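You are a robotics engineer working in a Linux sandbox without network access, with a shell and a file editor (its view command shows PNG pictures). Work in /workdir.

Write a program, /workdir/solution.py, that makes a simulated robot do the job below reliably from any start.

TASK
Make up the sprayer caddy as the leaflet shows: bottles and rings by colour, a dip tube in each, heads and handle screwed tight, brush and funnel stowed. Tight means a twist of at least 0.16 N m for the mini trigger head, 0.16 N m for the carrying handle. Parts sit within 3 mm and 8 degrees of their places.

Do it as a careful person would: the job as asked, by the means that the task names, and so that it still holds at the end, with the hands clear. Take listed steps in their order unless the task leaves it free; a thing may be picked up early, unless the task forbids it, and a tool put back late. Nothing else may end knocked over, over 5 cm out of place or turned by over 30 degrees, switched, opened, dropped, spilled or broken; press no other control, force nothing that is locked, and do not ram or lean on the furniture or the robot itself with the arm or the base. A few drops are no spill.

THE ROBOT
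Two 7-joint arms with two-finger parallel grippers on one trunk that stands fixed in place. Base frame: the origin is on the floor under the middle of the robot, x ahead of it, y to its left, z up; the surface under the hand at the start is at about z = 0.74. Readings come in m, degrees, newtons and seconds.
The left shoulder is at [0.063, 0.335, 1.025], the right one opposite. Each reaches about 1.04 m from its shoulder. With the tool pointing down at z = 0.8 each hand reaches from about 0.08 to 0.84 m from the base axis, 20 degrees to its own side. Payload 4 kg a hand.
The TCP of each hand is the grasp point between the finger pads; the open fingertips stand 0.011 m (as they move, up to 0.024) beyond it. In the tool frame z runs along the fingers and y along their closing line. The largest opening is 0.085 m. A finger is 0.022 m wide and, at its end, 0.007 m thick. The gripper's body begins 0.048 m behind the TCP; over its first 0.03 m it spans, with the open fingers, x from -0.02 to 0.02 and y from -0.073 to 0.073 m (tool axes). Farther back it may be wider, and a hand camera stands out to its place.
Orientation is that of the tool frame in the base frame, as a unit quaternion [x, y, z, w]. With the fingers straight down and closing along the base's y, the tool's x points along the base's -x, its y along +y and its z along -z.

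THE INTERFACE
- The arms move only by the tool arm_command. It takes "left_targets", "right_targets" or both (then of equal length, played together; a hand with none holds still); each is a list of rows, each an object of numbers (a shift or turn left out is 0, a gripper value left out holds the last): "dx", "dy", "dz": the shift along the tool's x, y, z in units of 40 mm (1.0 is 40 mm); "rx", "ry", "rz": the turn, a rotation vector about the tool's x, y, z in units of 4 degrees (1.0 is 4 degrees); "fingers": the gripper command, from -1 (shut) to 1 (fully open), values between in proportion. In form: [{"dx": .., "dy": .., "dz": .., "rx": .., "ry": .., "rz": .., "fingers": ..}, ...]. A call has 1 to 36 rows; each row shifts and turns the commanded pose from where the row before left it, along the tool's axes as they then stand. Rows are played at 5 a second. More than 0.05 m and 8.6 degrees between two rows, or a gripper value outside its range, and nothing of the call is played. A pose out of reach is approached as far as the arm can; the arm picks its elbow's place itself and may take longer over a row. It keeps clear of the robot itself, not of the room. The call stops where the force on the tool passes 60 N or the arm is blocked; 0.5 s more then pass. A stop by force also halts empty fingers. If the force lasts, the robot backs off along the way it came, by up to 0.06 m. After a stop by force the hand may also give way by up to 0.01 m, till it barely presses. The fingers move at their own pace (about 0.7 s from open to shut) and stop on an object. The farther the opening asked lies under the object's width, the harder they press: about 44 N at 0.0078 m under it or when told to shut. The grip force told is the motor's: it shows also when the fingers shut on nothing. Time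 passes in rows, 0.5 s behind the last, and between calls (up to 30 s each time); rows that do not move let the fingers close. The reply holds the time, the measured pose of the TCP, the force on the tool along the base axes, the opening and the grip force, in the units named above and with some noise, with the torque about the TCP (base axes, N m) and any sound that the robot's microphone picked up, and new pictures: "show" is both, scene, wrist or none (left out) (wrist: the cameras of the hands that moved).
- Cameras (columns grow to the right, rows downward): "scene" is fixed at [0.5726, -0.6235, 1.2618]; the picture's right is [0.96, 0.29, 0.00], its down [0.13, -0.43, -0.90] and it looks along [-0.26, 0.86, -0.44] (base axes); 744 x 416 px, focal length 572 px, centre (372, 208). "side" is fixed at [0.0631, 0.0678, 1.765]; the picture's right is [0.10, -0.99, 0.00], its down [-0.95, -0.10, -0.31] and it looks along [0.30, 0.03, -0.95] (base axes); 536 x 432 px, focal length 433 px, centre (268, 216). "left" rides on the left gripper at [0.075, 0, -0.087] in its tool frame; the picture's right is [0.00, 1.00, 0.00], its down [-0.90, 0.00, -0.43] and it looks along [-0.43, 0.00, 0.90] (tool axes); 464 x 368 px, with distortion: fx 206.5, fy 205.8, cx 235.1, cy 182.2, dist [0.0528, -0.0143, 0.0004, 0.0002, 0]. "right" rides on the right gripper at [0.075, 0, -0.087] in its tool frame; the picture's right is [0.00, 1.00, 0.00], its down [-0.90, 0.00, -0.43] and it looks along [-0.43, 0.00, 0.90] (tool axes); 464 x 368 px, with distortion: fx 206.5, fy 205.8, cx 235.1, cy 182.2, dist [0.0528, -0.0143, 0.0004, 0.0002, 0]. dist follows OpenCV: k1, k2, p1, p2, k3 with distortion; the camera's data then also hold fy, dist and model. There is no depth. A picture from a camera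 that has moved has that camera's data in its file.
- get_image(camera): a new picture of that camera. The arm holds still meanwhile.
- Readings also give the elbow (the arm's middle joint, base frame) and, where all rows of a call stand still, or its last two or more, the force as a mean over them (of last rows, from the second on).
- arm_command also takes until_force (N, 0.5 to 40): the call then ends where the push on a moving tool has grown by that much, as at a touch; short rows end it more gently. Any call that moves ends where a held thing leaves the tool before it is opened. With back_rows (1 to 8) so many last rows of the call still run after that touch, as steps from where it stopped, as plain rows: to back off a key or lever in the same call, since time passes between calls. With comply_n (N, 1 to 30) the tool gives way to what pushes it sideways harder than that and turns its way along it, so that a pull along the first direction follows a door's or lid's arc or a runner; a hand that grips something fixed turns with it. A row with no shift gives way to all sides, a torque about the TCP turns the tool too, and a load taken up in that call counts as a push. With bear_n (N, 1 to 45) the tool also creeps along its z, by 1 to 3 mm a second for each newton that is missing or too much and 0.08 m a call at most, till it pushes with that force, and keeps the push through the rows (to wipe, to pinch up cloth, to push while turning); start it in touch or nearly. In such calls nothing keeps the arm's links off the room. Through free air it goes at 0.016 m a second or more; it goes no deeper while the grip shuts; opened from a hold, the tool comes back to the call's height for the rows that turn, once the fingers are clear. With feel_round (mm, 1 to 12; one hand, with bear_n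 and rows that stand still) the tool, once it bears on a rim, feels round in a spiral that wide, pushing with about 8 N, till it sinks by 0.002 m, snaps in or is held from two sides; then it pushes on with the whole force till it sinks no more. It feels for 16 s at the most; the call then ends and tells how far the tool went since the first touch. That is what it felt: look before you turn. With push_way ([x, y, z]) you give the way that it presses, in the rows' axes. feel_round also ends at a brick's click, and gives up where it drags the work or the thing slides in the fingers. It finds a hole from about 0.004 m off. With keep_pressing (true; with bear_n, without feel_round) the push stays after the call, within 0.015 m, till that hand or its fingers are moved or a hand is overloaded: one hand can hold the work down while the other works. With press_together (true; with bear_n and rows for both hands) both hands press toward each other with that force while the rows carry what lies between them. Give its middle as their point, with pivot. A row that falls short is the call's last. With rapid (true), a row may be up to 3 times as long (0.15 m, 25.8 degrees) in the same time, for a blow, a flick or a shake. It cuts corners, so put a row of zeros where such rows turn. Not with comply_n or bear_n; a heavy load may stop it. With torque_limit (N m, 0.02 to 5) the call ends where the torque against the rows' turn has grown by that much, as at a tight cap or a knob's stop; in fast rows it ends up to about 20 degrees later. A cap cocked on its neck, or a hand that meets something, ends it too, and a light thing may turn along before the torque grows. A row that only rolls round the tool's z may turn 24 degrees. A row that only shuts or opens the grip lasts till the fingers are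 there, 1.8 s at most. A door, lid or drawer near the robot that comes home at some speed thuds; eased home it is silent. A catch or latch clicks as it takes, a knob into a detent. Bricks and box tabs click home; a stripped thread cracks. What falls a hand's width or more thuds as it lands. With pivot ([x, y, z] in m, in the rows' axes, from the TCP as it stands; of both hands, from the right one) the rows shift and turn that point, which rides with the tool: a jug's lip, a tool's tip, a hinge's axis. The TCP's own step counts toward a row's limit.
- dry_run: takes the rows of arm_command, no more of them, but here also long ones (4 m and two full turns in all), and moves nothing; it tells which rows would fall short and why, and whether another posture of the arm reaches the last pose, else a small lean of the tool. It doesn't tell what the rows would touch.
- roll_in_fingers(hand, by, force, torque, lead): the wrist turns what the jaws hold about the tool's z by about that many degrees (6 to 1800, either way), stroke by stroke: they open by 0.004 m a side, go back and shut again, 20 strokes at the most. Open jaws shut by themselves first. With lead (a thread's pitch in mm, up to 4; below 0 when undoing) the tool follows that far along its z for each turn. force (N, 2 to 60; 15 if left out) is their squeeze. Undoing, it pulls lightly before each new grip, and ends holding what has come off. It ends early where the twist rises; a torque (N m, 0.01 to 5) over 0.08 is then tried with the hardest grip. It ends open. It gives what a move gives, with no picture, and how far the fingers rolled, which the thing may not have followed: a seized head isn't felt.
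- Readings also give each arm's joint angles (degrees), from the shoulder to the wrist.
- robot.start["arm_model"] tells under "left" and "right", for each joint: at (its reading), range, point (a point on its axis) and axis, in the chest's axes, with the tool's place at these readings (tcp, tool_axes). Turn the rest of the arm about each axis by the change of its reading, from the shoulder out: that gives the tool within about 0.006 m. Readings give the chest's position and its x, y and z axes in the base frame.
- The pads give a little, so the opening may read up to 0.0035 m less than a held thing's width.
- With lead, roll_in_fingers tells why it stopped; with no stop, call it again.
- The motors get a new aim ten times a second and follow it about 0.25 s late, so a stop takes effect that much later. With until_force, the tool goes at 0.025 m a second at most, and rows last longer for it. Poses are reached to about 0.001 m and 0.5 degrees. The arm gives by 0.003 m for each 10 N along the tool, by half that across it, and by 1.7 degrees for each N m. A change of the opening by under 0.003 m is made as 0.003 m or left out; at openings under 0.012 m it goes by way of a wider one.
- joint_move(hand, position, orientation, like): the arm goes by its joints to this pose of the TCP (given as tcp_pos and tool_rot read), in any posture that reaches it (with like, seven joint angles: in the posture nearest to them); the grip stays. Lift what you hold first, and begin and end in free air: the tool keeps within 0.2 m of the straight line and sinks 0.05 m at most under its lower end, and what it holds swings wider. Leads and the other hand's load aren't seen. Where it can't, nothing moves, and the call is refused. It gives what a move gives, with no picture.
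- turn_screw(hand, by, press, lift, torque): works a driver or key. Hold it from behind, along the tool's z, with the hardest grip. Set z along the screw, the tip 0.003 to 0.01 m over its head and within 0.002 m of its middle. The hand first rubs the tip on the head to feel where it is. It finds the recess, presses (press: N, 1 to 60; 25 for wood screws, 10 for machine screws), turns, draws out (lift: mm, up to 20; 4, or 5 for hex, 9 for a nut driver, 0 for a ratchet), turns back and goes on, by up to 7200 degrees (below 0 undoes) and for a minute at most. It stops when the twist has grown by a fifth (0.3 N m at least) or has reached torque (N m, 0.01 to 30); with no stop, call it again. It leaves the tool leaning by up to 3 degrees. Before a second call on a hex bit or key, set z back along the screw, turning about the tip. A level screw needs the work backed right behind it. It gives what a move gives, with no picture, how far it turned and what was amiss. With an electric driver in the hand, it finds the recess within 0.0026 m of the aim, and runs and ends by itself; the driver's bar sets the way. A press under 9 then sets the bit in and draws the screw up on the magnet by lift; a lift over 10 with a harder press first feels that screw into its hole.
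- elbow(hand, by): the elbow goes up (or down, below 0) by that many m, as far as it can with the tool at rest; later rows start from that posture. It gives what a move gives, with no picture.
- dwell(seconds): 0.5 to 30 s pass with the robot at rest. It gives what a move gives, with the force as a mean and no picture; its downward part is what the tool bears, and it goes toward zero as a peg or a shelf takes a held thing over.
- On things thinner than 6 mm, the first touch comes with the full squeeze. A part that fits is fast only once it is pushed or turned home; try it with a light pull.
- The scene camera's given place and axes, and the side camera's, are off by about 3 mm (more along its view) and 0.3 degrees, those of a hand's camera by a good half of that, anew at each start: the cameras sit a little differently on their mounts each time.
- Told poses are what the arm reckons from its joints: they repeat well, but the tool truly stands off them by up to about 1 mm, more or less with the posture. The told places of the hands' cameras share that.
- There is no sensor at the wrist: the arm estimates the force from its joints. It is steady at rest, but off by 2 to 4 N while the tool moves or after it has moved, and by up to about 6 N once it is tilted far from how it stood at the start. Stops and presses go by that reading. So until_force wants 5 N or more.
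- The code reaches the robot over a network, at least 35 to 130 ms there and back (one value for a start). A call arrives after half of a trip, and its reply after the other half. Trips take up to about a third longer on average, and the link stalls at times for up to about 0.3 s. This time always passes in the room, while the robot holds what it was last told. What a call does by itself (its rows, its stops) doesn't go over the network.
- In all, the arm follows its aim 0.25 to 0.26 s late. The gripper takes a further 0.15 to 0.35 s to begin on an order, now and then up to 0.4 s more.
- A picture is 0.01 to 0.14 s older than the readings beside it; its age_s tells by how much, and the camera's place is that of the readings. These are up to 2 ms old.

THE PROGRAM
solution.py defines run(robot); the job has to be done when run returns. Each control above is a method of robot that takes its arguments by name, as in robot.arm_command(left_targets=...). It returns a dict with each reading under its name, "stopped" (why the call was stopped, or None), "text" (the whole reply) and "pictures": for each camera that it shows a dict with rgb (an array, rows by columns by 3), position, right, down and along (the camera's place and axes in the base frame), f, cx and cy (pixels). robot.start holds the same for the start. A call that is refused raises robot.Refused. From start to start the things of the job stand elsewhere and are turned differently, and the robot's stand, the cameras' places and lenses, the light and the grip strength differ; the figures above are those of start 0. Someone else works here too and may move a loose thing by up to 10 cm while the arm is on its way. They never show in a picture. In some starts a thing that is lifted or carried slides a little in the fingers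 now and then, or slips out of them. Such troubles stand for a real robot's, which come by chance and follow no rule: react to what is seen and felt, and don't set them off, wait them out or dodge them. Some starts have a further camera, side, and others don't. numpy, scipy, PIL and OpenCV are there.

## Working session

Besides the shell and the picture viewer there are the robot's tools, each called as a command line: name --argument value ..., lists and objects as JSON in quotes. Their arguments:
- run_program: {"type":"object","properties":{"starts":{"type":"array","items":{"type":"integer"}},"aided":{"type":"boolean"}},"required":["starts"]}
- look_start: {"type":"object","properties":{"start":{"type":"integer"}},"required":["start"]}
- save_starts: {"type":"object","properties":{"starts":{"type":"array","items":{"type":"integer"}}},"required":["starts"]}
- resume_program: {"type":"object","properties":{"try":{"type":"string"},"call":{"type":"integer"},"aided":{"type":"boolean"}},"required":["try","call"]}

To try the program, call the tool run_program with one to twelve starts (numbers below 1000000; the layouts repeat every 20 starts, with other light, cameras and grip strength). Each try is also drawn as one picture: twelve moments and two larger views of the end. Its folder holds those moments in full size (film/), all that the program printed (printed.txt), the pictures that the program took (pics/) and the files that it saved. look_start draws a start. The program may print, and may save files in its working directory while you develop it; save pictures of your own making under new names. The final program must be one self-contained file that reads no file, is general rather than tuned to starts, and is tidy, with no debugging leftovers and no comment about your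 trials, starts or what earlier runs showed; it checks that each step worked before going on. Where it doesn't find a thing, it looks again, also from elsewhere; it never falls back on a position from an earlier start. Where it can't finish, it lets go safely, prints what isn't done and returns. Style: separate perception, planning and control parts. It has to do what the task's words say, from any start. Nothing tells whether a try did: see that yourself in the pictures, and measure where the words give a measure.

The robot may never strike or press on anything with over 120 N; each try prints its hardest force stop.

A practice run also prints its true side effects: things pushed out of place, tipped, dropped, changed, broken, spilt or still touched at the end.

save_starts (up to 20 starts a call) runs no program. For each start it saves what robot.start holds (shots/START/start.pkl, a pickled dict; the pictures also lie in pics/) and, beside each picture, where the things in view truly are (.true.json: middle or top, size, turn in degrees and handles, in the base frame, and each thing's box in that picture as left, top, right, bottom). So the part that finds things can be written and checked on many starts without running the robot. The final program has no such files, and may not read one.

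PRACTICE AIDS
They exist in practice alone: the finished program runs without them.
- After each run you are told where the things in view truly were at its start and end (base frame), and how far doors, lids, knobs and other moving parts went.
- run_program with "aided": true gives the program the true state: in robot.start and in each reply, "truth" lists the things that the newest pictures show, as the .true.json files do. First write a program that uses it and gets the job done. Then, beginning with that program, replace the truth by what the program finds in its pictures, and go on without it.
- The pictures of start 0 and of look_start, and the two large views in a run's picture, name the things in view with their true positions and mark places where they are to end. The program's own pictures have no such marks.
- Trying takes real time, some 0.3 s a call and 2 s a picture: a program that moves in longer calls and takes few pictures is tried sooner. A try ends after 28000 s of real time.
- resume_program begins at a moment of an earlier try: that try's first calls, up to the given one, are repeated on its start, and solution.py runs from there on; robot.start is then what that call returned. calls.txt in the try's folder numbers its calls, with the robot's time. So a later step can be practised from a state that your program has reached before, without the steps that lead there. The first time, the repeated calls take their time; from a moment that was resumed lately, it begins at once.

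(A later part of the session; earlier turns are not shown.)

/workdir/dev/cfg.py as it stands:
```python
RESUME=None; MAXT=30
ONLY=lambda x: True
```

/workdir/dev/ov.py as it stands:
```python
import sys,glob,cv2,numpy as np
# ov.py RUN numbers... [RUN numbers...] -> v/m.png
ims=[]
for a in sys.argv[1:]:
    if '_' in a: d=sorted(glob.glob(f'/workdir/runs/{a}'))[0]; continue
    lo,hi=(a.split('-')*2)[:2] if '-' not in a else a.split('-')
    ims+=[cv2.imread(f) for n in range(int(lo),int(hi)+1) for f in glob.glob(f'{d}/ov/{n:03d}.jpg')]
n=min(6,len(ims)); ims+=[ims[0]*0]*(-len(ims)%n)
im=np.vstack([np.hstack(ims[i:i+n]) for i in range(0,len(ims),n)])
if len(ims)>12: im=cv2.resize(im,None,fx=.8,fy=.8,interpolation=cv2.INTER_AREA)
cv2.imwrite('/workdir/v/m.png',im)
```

```bash
cd /workdir; awk '{t=$1+0} t>=660 && t<=684' runs/026_start14/log.txt | grep 'arm_c' | cut -c1-330; echo; awk '{t=$1+0} t>=825 && t<=848' runs/026_start11/log.txt | grep -E 'arm_c|FIT' | cut -c1-330; echo;  awk '{t=$1+0} t>=985 && t<=1012' runs/026_start18/log.txt | grep -E 'arm_c|FIT' | cut -c1-330
```

```text
662s c428 u58    . arm_c r 23  [0.5896 0.0407 0.9578] F [-0.2, 1.6, -1.0] Mz 0.0 w 0.0179 45.1 q [ 31  49 -18  50  19  79 125]
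662s c429 u58    . arm_c r 2  [0.5897 0.0405 0.9582] F [-0.7, 1.1, -0.6] Mz 0.0 w 0.0179 44.9 q [ 31  49 -18  50  19  79 125]
664s c431 u59    . arm_c r 3  [0.5012 0.0527 0.9382] F [-0.5, 1.0, 0.7] Mz 0.07 w 0.0179 44.8 q [ 35  40 -18  70  20  68 115]
665s c432 u59    . arm_c r 2 {'until_force': 12.0} [0.5005 0.0531 0.9192] F [-0.1, 1.6, 0.6] Mz -0.06 w 0.0179 45.1 q [ 35  42 -18  72  20  66 114]
666s c433 u59    . arm_c r 2  [0.5007 0.0533 0.9198] F [-0.1, 1.6, 0.5] Mz -0.04 w 0.0179 44.2 q [ 35  42 -18  72  20  66 114]
668s c435 u59    . arm_c r 1 {'until_force': 12.0} [0.5027 0.0538 0.9197] F [-1.2, 2.4, -0.8] Mz 0.04 w 0.0179 44.4 q [ 32  44 -20  66  17  71 118]
668s c436 u59    . arm_c r 2  [0.5026 0.0538 0.9195] F [-1.4, 2.3, -0.8] Mz 0.05 w 0.0179 44.5 q [ 32  44 -20  67  17  71 118]
670s c438 u60    . arm_c r 1 {'until_force': 12.0} [0.501  0.0552 0.918 ] F [0.8, 1.0, 0.1] Mz 0.03 w 0.0179 44.7 q [ 35  43 -18  70  20  68 114]
671s c439 u60    . arm_c r 2  [0.501  0.0552 0.9177] F [0.8, 1.0, 0.0] Mz 0.02 w 0.0179 44.9 q [ 35  43 -18  70  20  68 114]
672s c441 u61    . arm_c r 1 {'until_force': 12.0} [0.5007 0.0557 0.9146] F [-1.5, 2.0, 0.3] Mz 0.05 w 0.0179 44.7 q [ 36  43 -17  70  21  68 113]
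677s c442 u61    . arm_c r 22 {'until_force': 7.0} [0.5004 0.0562 0.8998] F [1.0, 2.4, 0.4] Mz 0.17 w 0.0179 45.2 q [ 36  44 -17  71  21  66 112] stopped in row 18 (right hand): the force on the tool changed by as much as was asked; the commanded pose now lies on the row's line, as far along as the tool g
678s c443 u61    . arm_c r 1  [0.5005 0.0552 0.9008] F [-0.3, 1.2, -0.6] Mz 0.18 w 0.0179 44.9 q [ 36  44 -17  71  21  66 112]
678s c444 u61    . arm_c r 1 {'until_force': 12.0} [0.5006 0.0549 0.9013] F [-0.1, 1.3, 0.9] Mz 0.17 w 0.0179 45.1 q [ 36  44 -18  71  21  66 112]
681s c445 u61    . arm_c r 14 {'until_force': 7.0} [0.5004 0.0556 0.8982] F [0.8, 1.2, 1.9] Mz 0.06 w 0.0179 44.6 q [ 36  44 -18  72  21  65 112] stopped in row 10 (right hand): the force on the tool changed by as much as was asked; the commanded pose now lies on the row's line, as far along as the tool g
682s c446 u61    . arm_c r 1  [0.5002 0.0546 0.9   ] F [0.0, 0.7, -1.9] Mz 0.02 w 0.0179 44.8 q [ 35  44 -18  71  21  66 112]
682s c447 u61    . arm_c r 1 {'until_force': 12.0} [0.5013 0.0543 0.9002] F [0.5, 1.8, 0.6] Mz 0.03 w 0.0179 44.9 q [ 35  44 -18  71  21  66 113]
684s c448 u61    . arm_c r 13 {'until_force': 7.0} [0.5008 0.0558 0.8995] F [-0.3, 2.1, 1.5] Mz -0.01 w 0.0179 45.1 q [ 36  44 -18  71  21  66 112] stopped in row 7 (right hand): the force on the tool changed by as much as was asked; the commanded pose now lies on the row's line, as far along as the tool go

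831s c533 u62    . arm_c r 33  [0.5179 0.1572 0.9598] F [-1.2, 0.3, 0.7] Mz -0.21 w 0.0181 34.1 q [ 38  58 -35  34  30  91 138]
832s c534 u62    . arm_c r 2  [0.5178 0.1572 0.9599] F [-1.2, -0.5, 0.8] Mz -0.19 w 0.0181 34.1 q [ 38  58 -35  34  30  91 138]
836s c537 u62    . arm_c r 2 {'until_force': 12.0} [0.5204 0.1588 0.9217] F [-1.4, 0.6, 0.7] Mz 0.23 w 0.0181 33.8 q [ 46  56  -2  40   2  82 148]
836s c538 u62    . arm_c r 2  [0.5203 0.1588 0.9222] F [-2.0, 0.9, 1.0] Mz 0.22 w 0.0181 33.7 q [ 46  56  -2  40   2  82 148]
838s c540 u63    . arm_c r 1 {'until_force': 12.0} [0.5178 0.1585 0.9192] F [-0.7, 1.0, -0.5] Mz 0.01 w 0.0181 33.9 q [ 47  54  -1  45   4  78 147]
839s c541 u63    . arm_c r 2  [0.5178 0.1585 0.9191] F [-0.4, 0.6, -0.9] Mz 0.0 w 0.0181 33.6 q [ 47  54  -1  45   4  78 147]
841s c543 u64    . arm_c r 1 {'until_force': 12.0} [0.5146 0.1576 0.9172] F [0.0, 1.7, 0.7] Mz 0.06 w 0.0181 34.2 q [ 50  49   0  56   6  67 144]
842s c544 u64    . arm_c r 2  [0.5144 0.1578 0.917 ] F [0.0, 1.6, 0.7] Mz 0.06 w 0.0181 33.8 q [ 50  49   0  56   6  67 144]
843s c546 u65    . arm_c r 1 {'until_force': 12.0} [0.513  0.1583 0.9138] F [-0.8, 1.4, 1.7] Mz 0.06 w 0.0181 34.0 q [ 50  49   0  57   7  66 144]
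846s c547 u65    . arm_c r 22 {'until_force': 7.0} [0.5143 0.1579 0.9035] F [-1.5, 0.0, 2.8] Mz 0.12 w 0.0181 34.2 q [ 50  49   0  58   7  64 143] stopped in row 13 (right hand): the force on the tool changed by as much as was asked; the commanded pose now lies on the row's line, as far along as the tool g
847s c548 u65    . arm_c r 1  [0.5143 0.1577 0.9059] F [-1.0, -1.0, -0.9] Mz 0.13 w 0.0181 34.1 q [ 50  49   0  58   7  65 143]
848s c549 u65    . arm_c r 1 {'until_force': 12.0} [0.5132 0.1568 0.9058] F [-0.2, 1.7, 0.3] Mz 0.05 w 0.0181 33.6 q [ 50  49   0  58   7  65 143]

987s c572 u65    . arm_c r 7 {'until_force': 12.0} [ 0.524  -0.0401  1.0929] F [-0.2, 1.1, -0.6] Mz -0.12 w 0.0636 0.1 q [  6  26 -20  72 -16  73  70]
991s c573 u65    . arm_c r 13  [ 0.5601 -0.3461  1.4192] F [0.0, 0.2, -1.5] Mz -0.14 w 0.0636 0.1 q [-10   0  -6  56  -3  73   3]
992s c574 u65    . arm_c l 2  [0.5102 0.0102 1.0208] F [-0.7, -1.5, 2.0] Mz 0.1 w 0.0181 22.4 q [   1   32   -5  111  -85   63 -128]
992s c575 u65 FIT head at the red pocket left tilt 7 w18 at [0.5663 0.0789 0.8926] cost 0.00 open 0.032 rise 0.025
995s c576 u66    . arm_c l 13  [ 0.5936 -0.0053  0.9581] F [-0.7, -0.9, -1.2] Mz 0.22 w 0.0181 21.9 q [  34   44   10   57  -13   74 -131]
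996s c577 u66    . arm_c l 2  [ 0.5939 -0.0056  0.958 ] F [-0.6, -0.6, -1.3] Mz 0.21 w 0.0181 21.9 q [  34   44   10   57  -13   74 -131]
998s c579 u66    . arm_c l 3  [0.5673 0.0789 0.9373] F [-0.4, -1.2, -0.1] Mz 0.1 w 0.0181 22.4 q [  29   36   10   76  -13   64 -123]
999s c580 u66    . arm_c l 2 {'until_force': 12.0} [0.5678 0.0792 0.9194] F [-0.1, -0.4, -0.1] Mz 0.21 w 0.0181 22.0 q [  29   37   10   78  -14   61 -122]
1000s c581 u66    . arm_c l 2  [0.5678 0.0793 0.9197] F [-0.2, -0.5, 0.0] Mz 0.19 w 0.0181 22.3 q [  29   37   10   78  -14   61 -122]
1002s c583 u66    . arm_c l 1 {'until_force': 12.0} [0.5684 0.0795 0.9146] F [-0.9, 0.5, -0.6] Mz 0.21 w 0.0181 22.0 q [  28   38   10   78  -14   60 -122]
1005s c584 u66    . arm_c l 22 {'until_force': 7.0} [0.5684 0.0788 0.9005] F [-1.0, -1.2, -1.0] Mz 0.33 w 0.0181 22.1 q [  28   38   10   80  -15   58 -121] stopped in row 15 (left hand): the force on the tool changed by as much as was asked; the commanded pose now lies on the row's line, as far along as the tool go
1006s c585 u66    . arm_c l 1  [0.5681 0.0792 0.9026] F [-0.8, -1.3, -2.5] Mz 0.15 w 0.0181 22.3 q [  28   38   10   80  -14   59 -121]
1007s c586 u66    . arm_c l 1 {'until_force': 12.0} [0.5686 0.08   0.9024] F [-1.0, -0.6, -1.4] Mz 0.13 w 0.0181 21.7 q [  28   39   10   79  -15   59 -121]
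1009s c587 u66    . arm_c l 15 {'until_force': 7.0} [0.5678 0.0804 0.9005] F [-1.1, -0.3, -1.6] Mz 0.28 w 0.0181 22.6 q [  28   38   10   80  -15   58 -121] stopped in row 8 (left hand): the force on the tool changed by as much as was asked; the commanded pose now lies on the row's line, as far along as the tool got
1010s c588 u66    . arm_c l 1  [0.5677 0.0802 0.9028] F [-1.0, -0.3, -1.8] Mz 0.1 w 0.0181 21.7 q [  28   38   10   80  -15   59 -121]
1011s c589 u66    . arm_c l 1 {'until_force': 12.0} [0.5688 0.0784 0.9029] F [-0.7, 0.8, -0.8] Mz 0.03 w 0.0181 22.3 q [  28   39   10   78  -14   60 -122]
```

```bash
cd /workdir; python3 dev/ov.py 026_start14 110 111 112 113 114 115 116 127 128 129
```

```text
(no output)
```

View /workdir/v/m.png

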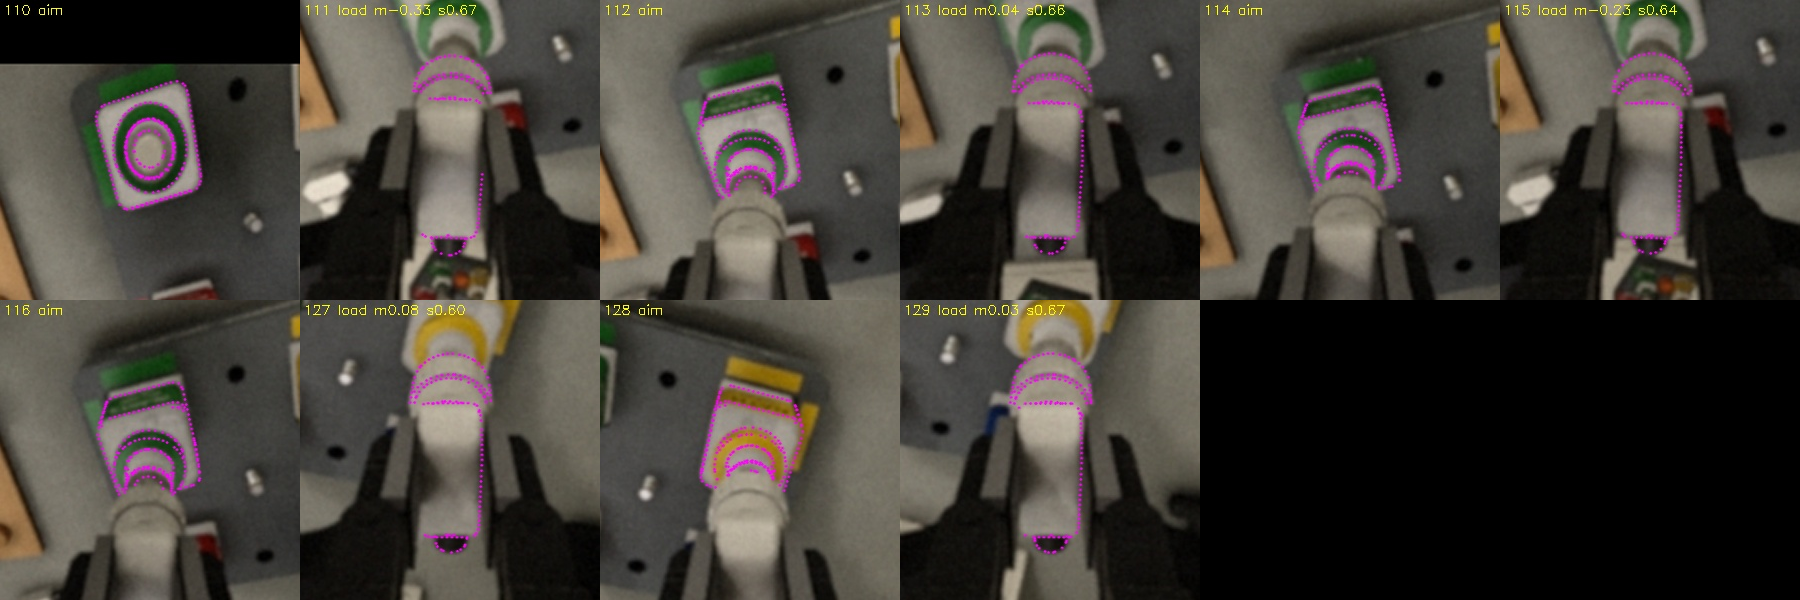

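```bash
cd /workdir; wc -l src/*.py dev/h.py; cat src/f3_skills.py
```

```text
   103 src/a_geometry.py
   180 src/b1_solids.py
   248 src/b2_parts.py
   299 src/c1_vision.py
   299 src/c2_find.py
   263 src/c3_scene.py
   103 src/d_arm.py
   196 src/e1_space.py
    91 src/e2_grasps.py
   298 src/e3_plan.py
   110 src/f1_body.py
   122 src/f2_moves.py
   350 src/f3_skills.py
   197 src/g_job.py
   100 dev/h.py
  2959 total
# ======================================================================================
# Control: taking, passing, fitting and tightening parts
# ======================================================================================

SQUEEZE = 0.008         # how far under a part's width the fingers are told to close
TOUCH = 7.0             # the push, in newtons, that counts as having arrived on something
HOLD_DOWN = 18.0        # the push that keeps the caddy from turning along with a tight thread
TIGHT = 0.35            # the twist, in N m, to which threads are tightened: what is asked, plus the readings' error


class Moved(Exception):
    """Something is not where it was when the step was planned."""


def aligned(place, seat, turns):
    """The seat, spun about its axis as near to a part's present pose as the part's symmetry allows."""
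    R = swing(place[:3, 2], seat[:3, 2]) @ place[:3, :3]
    if turns:
        R = turn(Z, wrap(heading(seat[:3, 0]) - heading(R[:, 0]), 360 / turns)) @ R
    return pose(seat[:3, 3], R)


def tap_offsets(first_way, done, count):
    """Sideways shifts at which to try for a mouth: the aim itself, then on outward from where the last tries ended."""
    circles = ((0.8 * MM, 6), (1.55 * MM, 12), (2.3 * MM, 12))
    offsets = [radius * turn(Z, 360 * (k // 2) / n + 180 * (k % 2)) @ first_way for radius, n in circles for k in range(n)]
    first = done - done // count
    return [np.zeros(3)] + [offsets[(first + k) % len(offsets)] for k in range(count - 1)]


def is_tight(twists):
    """Whether the last twists, counted from that of free turning, show a tight thread in spite of their noise."""
    return sum(twists[-3:]) > 3 * TIGHT or sum(twists[-1:]) > TIGHT + 0.4


class Hands:
    """The skills. Each one checks its result and raises Trouble or Moved where it falls short."""

    def __init__(self, body, scene, pilot):
        self.body, self.scene, self.pilot = body, scene, pilot
        self.grasp = None       # with which the part is held
        self.hold = None
        self.doubts = 0         # how often that hold has given reason to take the part anew
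        self.target = None      # the stop that a hand is working at
        self.misses = []        # the tool poses of those at which it has failed

    def planner(self, part, least_room=1.5 * MM):
        return Planner(self.body.arms, self.scene.things, self.scene.bench,
                       {hand: self.body.joints(hand) for hand in HANDS}, part, least_room, self.misses)

    def held(self, part):
        """The grasp as it is now, after what the pictures showed."""
        return Grasp(invert(part.pose), self.grasp.width, self.grasp.cost, self.grasp.final)

    def review(self, views, focus, reach=0.05):
        gone = self.scene.review(views, focus, reach) if views else []
        if gone:
            raise Moved(", ".join(thing.name for thing in gone))

    def close_on(self, hand, grasp):
        self.body.grip(hand, grasp.width - SQUEEZE)
        return self.body.holds(hand) and -5 * MM < self.body.opening(hand) - grasp.width < 3 * MM

    def measure(self, part, view):
        if self.scene.measure_load(part, view, self.hold).support <= Hold.LEAST_SUPPORT:
            self.doubts += 1
            raise Trouble(f"the {part.name} is not in the hand as it should be")
        if part.kind in ("ring", "handle") and self.grasp.final and self.tipped(part):
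            self.doubts += 2
            raise Trouble(f"the {part.name} has tipped in the fingers")

    def tipped(self, part):
        return angle_between(self.grasp.tool[2, :3], part.pose[:3, 2]) > 8

    def grip_resting(self, part, stop, least_room):
        """Closes a hand on a resting part, and looks at it on the way."""
        hand, spin, self.target = stop.hand, invert(part.pose) @ stop.place, stop
        self.pilot.park(OTHER[hand])
        self.body.grip(hand, stop.opening)
        views = self.pilot.overlook(hand, stop.backed_off, stop.tool[:3, 3])
        self.review(views, part.centre)
        for _ in range(3):
            stop.place = part.pose @ spin
            self.pilot.travel(hand, stop.backed_off)
            views.append(self.pilot.look(hand))
            self.review(views, part.centre)
            if difference(part, stop.place, part.pose) < 4 * MM:
                break
        stop.place = part.pose @ spin
        if not self.planner(part, least_room - 1.2 * MM).complete(stop, stop.rise, [stop.way]):
            raise Moved(part.name)
        if abs(self.body.opening(hand) - stop.opening) > 2 * MM:
            self.body.grip(hand, stop.opening)
        self.pilot.creep(hand, stop.backed_off)
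        self.body.move(hand, stop.tool, step=0.005, until_force=TOUCH)
        if gap(self.body.tool(hand), stop.tool) > 2.5 * MM or not self.close_on(hand, stop.grasp):
            self.let_go(hand, stop.opening)
            raise Trouble(f"the {hand} hand did not get hold of the {part.name}")
        self.grasp = stop.grasp

    def take(self, part, stop, least_room):
        hand = stop.hand
        self.grip_resting(part, stop, least_room)
        part.pose, part.hand = invert(self.body.tool(hand)) @ stop.place, hand
        part.pose[1, 3] = invert(stop.grasp.tool)[1, 3]
        self.hold, self.doubts = Hold(part.pose, SURE if stop.place[2, 2] > 0.9999 else UNSURE), 0
        self.pilot.creep(hand, stop.lifted, stop.clear)
        self.measure(part, self.pilot.look(hand))

    def let_go(self, hand, opening, distance=BACK_OFF):
        self.body.grip(hand, opening)
        self.pilot.creep(hand, advanced(self.body.tool(hand), -distance))

    def hand_over(self, part, meeting):
        giver, taker, grasp = part.hand, meeting.taker, meeting.grasp
        self.doubts += 1
        self.pilot.park(taker)
        self.pilot.travel(giver, meeting.place @ invert(part.pose))
        self.body.grip(taker, grasp.width + 0.014)
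        tool = meeting.place @ grasp.tool
        afar = self.pilot.look_from(taker, [tool @ pose([-aside, 0, -back]) for aside in (0.06, 0.03, 0) for back in (0.07, 0.09)])
        views = [afar] if afar else []
        self.pilot.travel(taker, advanced(tool, -BACK_OFF))
        sighting = self.scene.measure_offered(part, views + [self.pilot.look(taker)])
        self.pilot.check_load(giver)
        if not sighting.credible:
            raise Trouble(f"the {taker} hand does not see the {part.name} where it is held out")
        place = self.body.tool(giver) @ sighting.thing.pose
        tool = place @ grasp.tool
        self.pilot.creep(taker, advanced(tool, -BACK_OFF))
        self.pilot.creep(taker, tool)
        if not self.close_on(taker, grasp):
            self.let_go(taker, grasp.width + 0.014)
            raise Trouble(f"the {taker} hand did not get hold of the {part.name}")
        part.pose, part.hand = invert(grasp.tool), taker
        opening, self.grasp, self.hold, self.doubts = self.grasp.width + 0.014, grasp, Hold(part.pose, UNSURE), 0
        self.let_go(giver, opening, BACK_OFF + 0.02)
        self.pilot.park(giver)
        self.measure(part, self.pilot.look(taker))

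    def set_down(self, part, stop):
        hand, self.target = stop.hand, stop
        self.pilot.park(OTHER[hand])
        self.review(self.pilot.overlook(hand, stop.clear, stop.place[:3, 3]), stop.place[:3, 3])
        self.pilot.travel(hand, stop.clear)
        self.scene.measure_load(part, self.pilot.look(hand), self.hold)
        tool = stop.place @ invert(part.pose)
        self.pilot.creep(hand, shifted(tool, 8 * MM * Z))
        self.body.move(hand, shifted(tool, -5 * MM * Z), step=1.2 * MM, until_force=TOUCH)
        self.pilot.check_load(hand)
        part.pose, part.hand = stop.place, None
        self.let_go(hand, stop.opening)

    def put_away(self, part):
        """Leaves a held part on the table in a steady pose; failing that as it hangs, and failing that on what is under it."""
        self.doubts += 1
        hand, planner = part.hand, self.planner(part, 0.0)
        if self.doubts < 6:
            stop = cheapest(stop for stops in planner.set_downs([(hand, self.held(part))]) for stop in stops.values())
            if stop:
                return self.set_down(part, stop)
        tool = self.body.tool(hand)
        tool = shifted(tool, (TABLE - self.pilot.posture(hand).lowest(tool)) * Z)
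        if self.doubts < 8:
            self.pilot.park(OTHER[hand])
            self.pilot.reach_any(hand, [shifted(tool, (spot - carry(tool, part.centre)) * [1, 1, 0] + 0.03 * Z)
                                        for spot in planner.free_spots(10)])
        drop = self.body.tool(hand)[2, 3] - tool[2, 3] + 0.01
        self.body.move(hand, shifted(self.body.tool(hand), -drop * Z), step=3 * MM, until_force=TOUCH)
        self.release(part)
        return self.let_go(hand, min(WIDEST, self.body.opening(hand) + 0.02))

    def release(self, part):
        """Notes that a part has left the hand for a place that is still to be found."""
        part.pose, part.hand = self.body.tool(part.hand) @ part.pose, None
        self.scene.lose(part)

    def line_up(self, part, slot, stop):
        """Brings the part to just over its slot's mouth; returns the tool pose at which it will be in."""
        hand, mouth = stop.hand, self.scene.seat(slot)[:3, 3] + slot.fit.depth * Z
        self.pilot.park(OTHER[hand])
        views = self.pilot.overlook(hand, stop.clear, mouth)
        self.review(views, self.scene.one("caddy").centre, 0)

        def aim():
            seat = shifted(self.scene.aim(slot, views), slot.fit.slide * Z)
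            stop.place = aligned(stop.place, seat, 4 * (slot.kind == "bottle"))
            stop.grasp = self.held(part)

        aim()
        self.pilot.travel(hand, stop.clear)
        self.pilot.creep(hand, shifted(stop.lifted, 2 * MM * Z))
        for _ in range(3):
            views.append(self.pilot.look(hand))
            before = stop.tool
            self.review(views, self.scene.one("caddy").centre, 0)
            self.measure(part, views[-1])
            aim()
            if gap(before, stop.tool) < 2.5 * MM and turn_between(before, stop.tool) < 2:
                break
            self.pilot.creep(hand, stop.lifted)

    def press_in(self, part, slot, stop):
        """Lowers the part into its slot, tapping round the mouth where it does not go in at once; False if it never does."""
        hand, fit = stop.hand, slot.fit
        height = fit.depth - fit.slide + 3 * MM
        beyond = 0 if fit.slide else -8 * MM if fit.thread else -3 * MM
        for offset in tap_offsets(unit(stop.tool[:3, 0] * [1, 1, 0]), self.hold.taps, fit.taps):
            levels = [height]
            while levels[-1] > beyond:
                slow = levels[-1] > height - 8 * MM or levels[-1] < 9 * MM
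                levels.append(max(beyond, levels[-1] - (1.3 * MM if slow else 4 * MM)))
            poses = [shifted(stop.tool, offset + level * Z) for level in levels]
            self.body.move(hand, poses[0], until_force=GUARD)
            self.body.play(hand, poses, until_force=TOUCH)
            self.pilot.check_load(hand)
            height = self.body.tool(hand)[2, 3] - stop.tool[2, 3]
            if height < fit.slack:
                return height > -6 * MM
            self.hold.taps += 1
            height += 2 * MM
            self.body.move(hand, shifted(self.body.tool(hand), 2 * MM * Z))
        return slot.kind == "head" and self.has_caught(slot, hand)

    def has_caught(self, slot, hand):
        """Tries a head that seems to stand on the rim with a short pull. If the bottle comes along, both are set back."""
        low = shifted(self.body.tool(hand), -2 * MM * Z)
        self.pilot.creep(hand, shifted(low, 0.022 * Z))
        caught = self.scene.has_risen(slot, self.pilot.look(hand), 0.022)
        if caught:
            self.body.move(hand, shifted(low, -3 * MM * Z), step=1.3 * MM, until_force=TOUCH)
        return caught

    def sits_square(self, part, stop):
        """Whether a part that has met its slot's rim has kept its pose in the fingers."""
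        self.scene.measure_load(part, self.pilot.look(stop.hand), self.hold)
        self.doubts += self.tipped(part)
        return not self.tipped(part)

    def fit(self, part, slot, stop):
        hand, taps, self.target = stop.hand, self.hold.taps, stop
        self.line_up(part, slot, stop)
        went_in = self.press_in(part, slot, stop)
        if not went_in or (slot.kind == "ring" and self.hold.taps > taps and not self.sits_square(part, stop)):
            self.doubts += 1
            self.pilot.creep(hand, stop.lifted, stop.clear)
            raise Trouble(f"the {slot.name} does not go in")
        place = self.body.tool(hand) @ part.pose
        self.scene.put_in(slot, part, place)
        self.finish(slot, stop, place[:3, 3])

    def finish(self, slot, stop, axis_point):
        """Tightens the part if it has a thread, lets go of it and sees whether it sits as it should."""
        hand = stop.hand
        try:
            if slot.fit.thread:
                self.tighten(slot, hand, axis_point)
            slot.done = True
        finally:
            self.body.relax(hand)
            self.let_go(hand, stop.opening)
        views = [self.pilot.look(hand)]
        self.review(views, self.scene.one("caddy").centre, 0)
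        if not self.scene.inspect(slot, views):
            self.make_sure_of(slot)

    def make_sure_of(self, slot):
        """Looks at the slot's part from several sides, and gives it up for lost if it is not where it belongs."""
        views = self.pilot.scan_round(slot.part.centre, max(0.95, slot.part.centre[2] + 0.12))
        self.review(views, self.scene.one("caddy").centre, 0)
        if not self.scene.inspect(slot, views):
            self.scene.vacate(slot)
            raise Trouble(f"the {slot.name} does not sit as it should")

    def retighten(self, slot):
        """Takes hold of a part that has been left loose on its thread, and goes on."""
        part = slot.part
        self.make_sure_of(slot)
        planner = self.planner(part)
        stop = cheapest(planner.stops([node for node in planner.nodes if node[1].final], [part.pose], 5 * MM).values())
        if not stop:
            raise Trouble(f"no way to get hold of the {slot.name}")
        self.grip_resting(part, stop, 1.5 * MM)
        self.finish(slot, stop, stop.place[:3, 3])

    def free_turn(self, hand, axis_point, way, most):
        """How far the hand can turn about an upright axis: anticlockwise from above (way 1) or clockwise (way -1)."""
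        arm, space, tool = self.body.arms[hand], self.pilot.space(hand), self.body.tool(hand)
        q, free = self.body.joints(hand), 0
        while free < most:
            postures = arm.follow(q, [turned(tool, Z, way * (free + more), axis_point) for more in (5, 10)])
            if (postures is None or arm.margin(postures[-1]) < min(0, arm.margin(q))
                    or space.elbow_room(postures[-1:])[0] < min(0.012, space.elbow_room(q[None])[0])):
                break
            q, free = postures[-1], free + 10
        return min(free, most)

    def wind(self, slot, hand, axis_point, degrees, step, **options):
        """Turns the hand clockwise along the slot's thread."""
        aim, before = self.body.aims[hand], heading(self.body.tool(hand)[:3, 0])
        angles = np.linspace(0, degrees, 1 + int(np.ceil(degrees / step)))[1:]
        poses = [shifted(turned(aim, Z, -angle, axis_point), -slot.fit.thread * angle / slot.fit.winding * Z) for angle in angles]
        self.body.play(hand, poses, still=2, **options)
        angle = (before - heading(self.body.tool(hand)[:3, 0]) + 10) % 360 - 10
        slot.wound += angle
        slot.spin -= angle

    def regrip(self, hand, axis_point):
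        """Opens wide, goes back by half a turn and grips again."""
        if self.free_turn(hand, axis_point, 1, 180) < 180:
            raise Trouble(f"the {hand} hand cannot turn back for a new grip")
        tool = self.body.tool(hand)
        tool = pose([*axis_point[:2], tool[2, 3]], swing(tool[:3, 2], -Z) @ tool[:3, :3])
        self.body.relax(hand)
        self.body.grip(hand, WIDEST)
        self.body.move(hand, tool)
        if not self.body.play(hand, [turned(tool, Z, angle, axis_point) for angle in np.linspace(0, 180, 25)[1:]]):
            raise Trouble(f"the {hand} hand met something while it turned back")
        if not self.close_on(hand, self.grasp):
            raise Trouble(f"the {hand} hand lost its grip")

    def tighten(self, slot, hand, axis_point):
        """Screws the slot's part down until the twist stays well over that of its free turning.

        It runs down in long strokes. The last of the way goes in small steps, while the hand holds the caddy down.
        """
        idle, twists, width, wary_until = [], [], None, 0.0
        if slot.wound:
            self.body.rest(hand)
            idle.append(self.body.twist(hand))
        while not is_tight(twists):
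            free, to_go = self.free_turn(hand, axis_point, -1, 250), slot.fit.winding - slot.wound
            if to_go < -800:
                raise Trouble(f"the {slot.name} does not get tight")
            if free < 20:
                self.regrip(hand, axis_point)
                twists = []
            elif to_go > 65 and slot.wound >= wary_until:
                self.wind(slot, hand, axis_point, min(free, to_go - 60, 250 if idle else 40), 7.5, bear_n=12, torque_limit=0.35)
                stopped = bool(self.body.readings["stopped"])
                idle += [self.body.twist(hand)] * (not idle or not stopped)
                wary_until = slot.wound + 60 * stopped
            else:
                if self.body.push(hand) < HOLD_DOWN - 7:
                    self.body.play(hand, [], still=4, bear_n=HOLD_DOWN)
                near = sum(twists[-1:]) > TIGHT / 2 or -50 < wrap(to_go) < 15
                self.wind(slot, hand, axis_point, 4 if near else 10, 4, bear_n=HOLD_DOWN)
                pried_open = self.body.opening(hand) > (width or WIDEST) + 0.15 * MM
                twists.append(self.body.twist(hand) - np.median(idle) + 0.1 * pried_open)
            width = width or self.body.opening(hand)
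```

```bash
cd /workdir; cat src/g_job.py src/f2_moves.py
```

```text
# ======================================================================================
# The job
# ======================================================================================

class Job:
    """Fills the caddy's slots in the leaflet's order."""

    PATIENCE = 8        # failures after which a slot is given up

    def __init__(self, robot):
        self.body = Body(robot)
        self.scene = Scene(Bench(self.nearest_wall()))
        self.pilot = Pilot(self.body, self.scene)
        self.hands = Hands(self.body, self.scene, self.pilot)
        self.slot = None        # the one that is being worked on
        self.sought = []        # lost things that have been looked for

    def nearest_wall(self):
        """The wall on the left can be no nearer than the left arm stands at the start."""
        hand = carry(self.body.tool("left"), whole_hand(WIDEST).corners)[:, 1].max()
        arm = self.body.arms["left"].balls(self.body.joints("left"))[0][:, 1].max() + Arm.GIRTH
        return max(hand, arm, self.body.arms["left"].shoulder[1] + 0.12) + 5 * MM

    def wanted(self, kind, colour):
        """How many things of a kind and colour the job needs but has not found."""
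        needed = sum((slot.kind, slot.colour) == (kind, colour) and not slot.part for slot in self.scene.slots)
        return (needed if kind in FITS else 1) - len(self.scene.loose(kind, colour))

    def find_all(self, views, kind, colour=None, **where):
        """Searches the views for what is wanted of a kind; if they fall short, returns the best false trail."""
        while self.wanted(kind, colour) > 0:
            sighting = self.scene.find(views, kind, colour, **where)
            if not sighting.credible:
                return sighting
        return None

    def survey(self):
        scene = self.scene
        fixed = [self.body.view(camera, picture) for camera, picture in self.body.robot.start["pictures"].items()
                 if camera not in HANDS]
        views = self.pilot.scan_table()
        for hand in HANDS:
            own = [view for view in views if view.hand == hand]
            error = self.body.calibrate(hand, sorted(own, key=lambda view: view.pose[2, 2])[:2])
            for view in own:
                view.pose = view.pose @ error
        scene.bench = Bench(find_wall(views) or scene.bench.wall, find_edge(views))
        scene.things = scene.others(scene.one("unseen"))
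        self.find_all(views, "caddy")
        self.find_all(views + fixed, "leaflet", area=np.array([[0.65, -0.15], [1.0, 0.45]]))
        for kind in ("rack", "board"):
            self.find_all(views, kind)
        for kind, colour in itertools.product(("bottle", "ring"), POCKETS):
            self.find_all(views + fixed * (kind == "bottle"), kind, colour)
        for kind in ("handle", "tube", "brush"):
            self.find_all(views, kind)
        board = scene.one("board")
        views = [view for view in views if view.hand == "right"]
        if board:
            along = board.pose[:3, 0] * np.sign(board.pose[0, 0])
            stations = (0.12, PITCHED), (0.06, FACING), (-0.06, FACING), (-0.17, FACING)
            views += self.pilot.scan("right", [(*(board.centre + offset * along)[:2], 0.9, lean) for offset, lean in stations])
        self.find_all(views, "funnel")
        if board:
            self.find_all(views, "head", area=np.clip(board.centre[:2] + [[-0.28, -0.14], [0.28, 0.14]], *scene.area()))

    def hunt(self, kind, colour):
        """Looks for what is missing: round where it was last, all over the table, and closely at what looked most like it."""
        scene = self.scene

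        def look_round(point, reach, fallen):
            views, area = self.pilot.scan_round(point), scene.area(point, reach)
            if self.find_all(views, kind, colour, area=area) and fallen:
                self.find_all(views, kind, colour, area=scene.area(point, 0.1), fallen=True)

        for old in [thing for thing in scene.last_seen if (thing.kind, thing.colour) == (kind, colour)]:
            if self.wanted(kind, colour) > 0:
                look_round(old.centre, 0.16, kind in FITS)
        if self.wanted(kind, colour) > 0:
            trail = self.find_all(self.pilot.scan_table(), kind, colour)
            if trail and trail.in_sight:
                look_round(trail.thing.centre, 0.08, kind in FITS)
        if self.wanted(kind, colour) <= 0:
            scene.last_seen = [thing for thing in scene.last_seen if (thing.kind, thing.colour) != (kind, colour)]

    def catch_up(self):
        """Looks for what has gone from its place, so that the hands can keep clear of it."""
        while news := [thing for thing in self.scene.last_seen if thing not in self.sought]:
            self.sought += [thing for thing in news if thing.name == news[0].name]
            self.hunt(news[0].kind, news[0].colour)
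        if not self.scene.one("caddy"):
            self.hunt("caddy", None)
        if not self.scene.one("caddy"):
            raise Trouble("the caddy is nowhere to be seen")

    def choose(self, slots):
        """The slot, part and plan to go on with, and the least room that the plan leaves."""
        for least_room, detours in ((1.5 * MM, False), (1.5 * MM, True), (0.3 * MM, True), (-1 * MM, True)):
            best = Plan(), None, None
            for slot in slots if slots[0].colour else slots[:1]:
                for part in self.scene.loose(slot.kind, slot.colour):
                    plan = self.hands.planner(part, least_room).plan(slot, self.scene.seat(slot), detours=detours)
                    best = min(best, (plan, slot, part), key=lambda option: option[0].cost)
                    if best[0].cost < (2.3 if part.pose[2, 2] < 0.9 else 0.8):
                        return *best, least_room
            if best[0].start:
                return *best, least_room
        raise Trouble(f"no way to take and fit the {slots[0].name}")

    def carry_on(self, slot, part):
        """Takes a held part one step nearer to its slot. One that is held badly is put down, to be taken anew."""
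        for least_room in (1.5 * MM, 0.0) if self.hands.doubts < 2 else ():
            step = self.hands.planner(part, least_room).plan(slot, self.scene.seat(slot), self.hands.held(part)).step
            if isinstance(step, Meeting):
                return self.hands.hand_over(part, step)
            if step:
                return self.hands.fit(part, slot, step) if step.in_slot else self.hands.set_down(part, step)
        slot.failures += 0.5
        return self.hands.put_away(part)

    def advance(self, slots):
        """One step towards filling one of the slots, which are all of a kind."""
        part = self.scene.load("left") or self.scene.load("right")
        if not part:
            slots = sorted(slots, key=lambda slot: (not slot.part, slot.failures))
            self.slot = slots[0]
        self.catch_up()
        if part:
            return self.carry_on(self.slot, part)
        if self.slot.part:
            return self.hands.retighten(self.slot)
        if not self.scene.loose(self.slot.kind, self.slot.colour):
            self.hunt(self.slot.kind, self.slot.colour)
            self.slot.failures += 2 * (not self.scene.loose(self.slot.kind, self.slot.colour))
        plan, self.slot, part, least_room = self.choose(slots)
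        return self.hands.take(part, plan.start, least_room)

    def recover(self):
        """Sorts out what the hands hold after a step that failed, and looks whether things still stand as they did."""
        target, self.hands.target = self.hands.target, None
        for hand in HANDS:
            self.body.rest(hand)
            if self.scene.load(hand) and not self.body.holds(hand):
                self.hands.release(self.scene.load(hand))
                target = None
            elif self.body.holds(hand) and not self.scene.load(hand):
                self.hands.let_go(hand, min(WIDEST, self.body.opening(hand) + 0.014))
        if target:
            self.hands.misses.append(target.tool)
            self.hands.doubts += 0.5 * (not target.in_slot)
            if not self.scene.load(target.hand):
                self.scene.review(self.pilot.scan_round(target.tool[:3, 3]), target.tool[:3, 3], 0.1)

    def attempt(self, step, *arguments):
        """Runs a step and returns how much of a failure it was, from 0 to 1."""
        try:
            step(*arguments)
            return 0.0
        except Moved as moved:
            print(f"Not where it was: {moved}.")
            return 0.5
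        except Exception as trouble:
            print(f"Trouble: {trouble}.")
            if step != self.recover:
                self.attempt(self.recover)
            return 1.0

    def open_slots(self, kind):
        """The slots of a kind that are still worth a try and have all that goes under them."""
        slots = self.scene.slots
        return [slot for k, slot in enumerate(slots) if slot.kind == kind and not slot.done and slot.failures < self.PATIENCE
                and all(other.done for other in slots[:k] if slot.pocket and other.pocket == slot.pocket)]

    def empty_hands(self):
        for hand, _ in itertools.product(HANDS, range(10)):
            if self.scene.load(hand):
                self.attempt(self.hands.put_away, self.scene.load(hand))

    def run(self):
        if self.attempt(self.survey):
            self.attempt(self.survey)
        for kind in FITS:
            while slots := self.open_slots(kind):
                failure = self.attempt(self.advance, slots)
                for slot in [self.slot] if self.slot in slots else slots:
                    slot.failures += failure
                if self.slot.failures >= self.PATIENCE:
                    self.empty_hands()
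        for hand in HANDS:
            self.attempt(self.pilot.park, hand)
        undone = [slot.name for slot in self.scene.slots if not slot.done]
        print("Not done: " + ", ".join(undone) + "." if undone else "The caddy is made up.")


def run(robot):
    cv2.setNumThreads(1)
    Job(robot).run()
# ======================================================================================
# Control: getting about and looking round
# ======================================================================================

GUARD = 12.0        # the push, in newtons, at which a move among the things gives up
PITCHED = turn(Y, -25) @ FACING         # the hand's camera looks straight down


class Pilot:
    """Moves the hands along planned routes and takes the pictures that the scene needs."""

    def __init__(self, body, scene):
        self.body, self.scene = body, scene

    def posture(self, hand):
        return Posture(self.body.joints(hand), self.body.tool(hand), self.body.opening(hand), self.scene.load(hand))

    def space(self, hand):
        arm, other = self.body.arms[OTHER[hand]], self.posture(OTHER[hand])
        return Space(self.body.arms[hand], self.scene.resting + other.bodies(), self.scene.bench,
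                     np.vstack([arm.balls(other.joints)[0], arm.trunk]))

    def check_load(self, hand):
        part = self.scene.load(hand)
        if part and not self.body.holds(hand):
            raise Trouble(f"the {part.name} slipped out of the {hand} hand")

    def creep(self, hand, *stops, still=0):
        """A straight move that gives up at a touch."""
        arrived = self.body.move(hand, *stops, step=0.01, still=still, until_force=GUARD)
        self.check_load(hand)
        if not arrived:
            raise Trouble(f"the {hand} hand met something on its way")

    def route(self, hand, goal):
        return Router(self.space(hand), self.posture(hand), goal).find()

    def follow(self, hand, legs):
        posture = self.posture(hand)
        for leg in legs:
            start, end = self.body.tool(hand), leg.poses[-1]
            if leg.joints is not None:
                arrived = self.body.move_joints(hand, leg)
            elif posture.lowest(end) < min(OPEN_AIR, posture.lowest(start) + 0.02):
                arrived = self.body.move(hand, end, step=0.01, until_force=GUARD)
            else:
                arrived = self.body.move(hand, end, step=0.03 if posture.lowest(start) < OPEN_AIR else 0.045)
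            self.check_load(hand)
            if not arrived or gap(self.body.tool(hand), end) > 0.01:
                raise Trouble(f"the {hand} hand was held up on its way")

    def travel(self, hand, goal):
        legs = self.route(hand, goal)
        if legs is None and self.posture(hand).lowest(self.body.tool(hand)) < OPEN_AIR:
            self.creep(hand, shifted(self.body.tool(hand), 0.04 * Z))
            legs = self.route(hand, goal)
        if legs is None:
            raise Trouble(f"no free route for the {hand} hand")
        self.follow(hand, legs)

    def park(self, hand):
        if gap(self.body.tool(hand), PARKED[hand]) > 0.01:
            self.travel(hand, PARKED[hand])

    def look(self, hand):
        self.body.rest(hand)
        self.check_load(hand)
        return self.body.look(hand)

    def reach_any(self, hand, tools):
        """Moves the hand to the first of the tool poses that it can get to; False if there is none."""
        space, posture = self.space(hand), self.posture(hand)
        q, margins = self.body.arms[hand].solve(tools)
        for T, usable in zip(tools, (margins > 2) & (space.elbow_room(q) > 0.012)):
            if usable and space.carrying(T, posture.opening, posture.load) > Router.MARGIN:
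                legs = self.route(hand, T)
                if legs is not None:
                    self.follow(hand, legs)
                    return True
        return False

    def look_from(self, hand, tools):
        return self.look(hand) if self.reach_any(hand, tools) else None

    def overlook(self, hand, tool, point):
        """Views (one or none) from straight above a point, with the hand turned as it will be for its work there."""
        aside = (point - carry(tool, CAMERA[:3, 3])) * [1, 1, 0]
        rise = max(0.02, OPEN_AIR + 0.005 - self.posture(hand).lowest(tool))
        view = self.look_from(hand, [shifted(tool, share * aside + (rise + more) * Z)
                                     for share in (1, 0.6, 0) for more in (0, 0.03, 0.06)])
        return [view] if view else []

    def scan(self, hand, stations):
        """Views from those of the stations (x, y, z, rotation) that the hand can get to, or near to."""
        views = []
        for *place, rotation in stations:
            inward = unit([0.45 - place[0], self.body.arms[hand].shoulder[1] / 2 - place[1], 0])
            views.append(self.look_from(hand, [pose(place + pull * inward + rise * Z, rotation)
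                                               for pull in (0, 0.04, 0.08) for rise in (0, 0.03, 0.06)]))
        return [view for view in views if view]

    def scan_table(self):
        """Views of the whole table from both hands, which also calibrate their cameras."""
        left = min(0.33, self.scene.bench.wall - 0.1)
        stations = dict(left=[(0.375, left, 1.02, FACING), (0.49, left, 1.0, PITCHED), (0.49, 0.18, 1.0, PITCHED), (0.375, 0.18, 1.02, FACING)],
                        right=[(0.375, -0.22, 1.02, FACING), (0.51, -0.22, 1.0, PITCHED), (0.51, -0.02, 1.0, PITCHED), (0.375, -0.02, 1.02, FACING)])
        views = []
        for hand in HANDS:
            self.park(OTHER[hand])
            if not self.scene.load(hand):
                self.body.grip(hand, WIDEST)
            views += self.scan(hand, stations[hand])
        return views

    def scan_round(self, point, height=0.95):
        """Views of the table round a point from the nearer hand, or the one that is empty."""
        hand = min(HANDS, key=lambda hand: abs(self.body.arms[hand].shoulder[1] - point[1]) + 0.3 * bool(self.scene.load(hand)))
        self.park(OTHER[hand])
        if not self.scene.load(hand):
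            self.body.grip(hand, WIDEST)
        x, y = np.clip(point[:2], [0.3, -0.25], [0.62, self.scene.bench.wall - 0.12])
        return self.scan(hand, [(x + dx, y + dy, height, FACING) for dx, dy in ((-0.07, -0.06), (0.03, 0.0), (-0.07, 0.06))])
```

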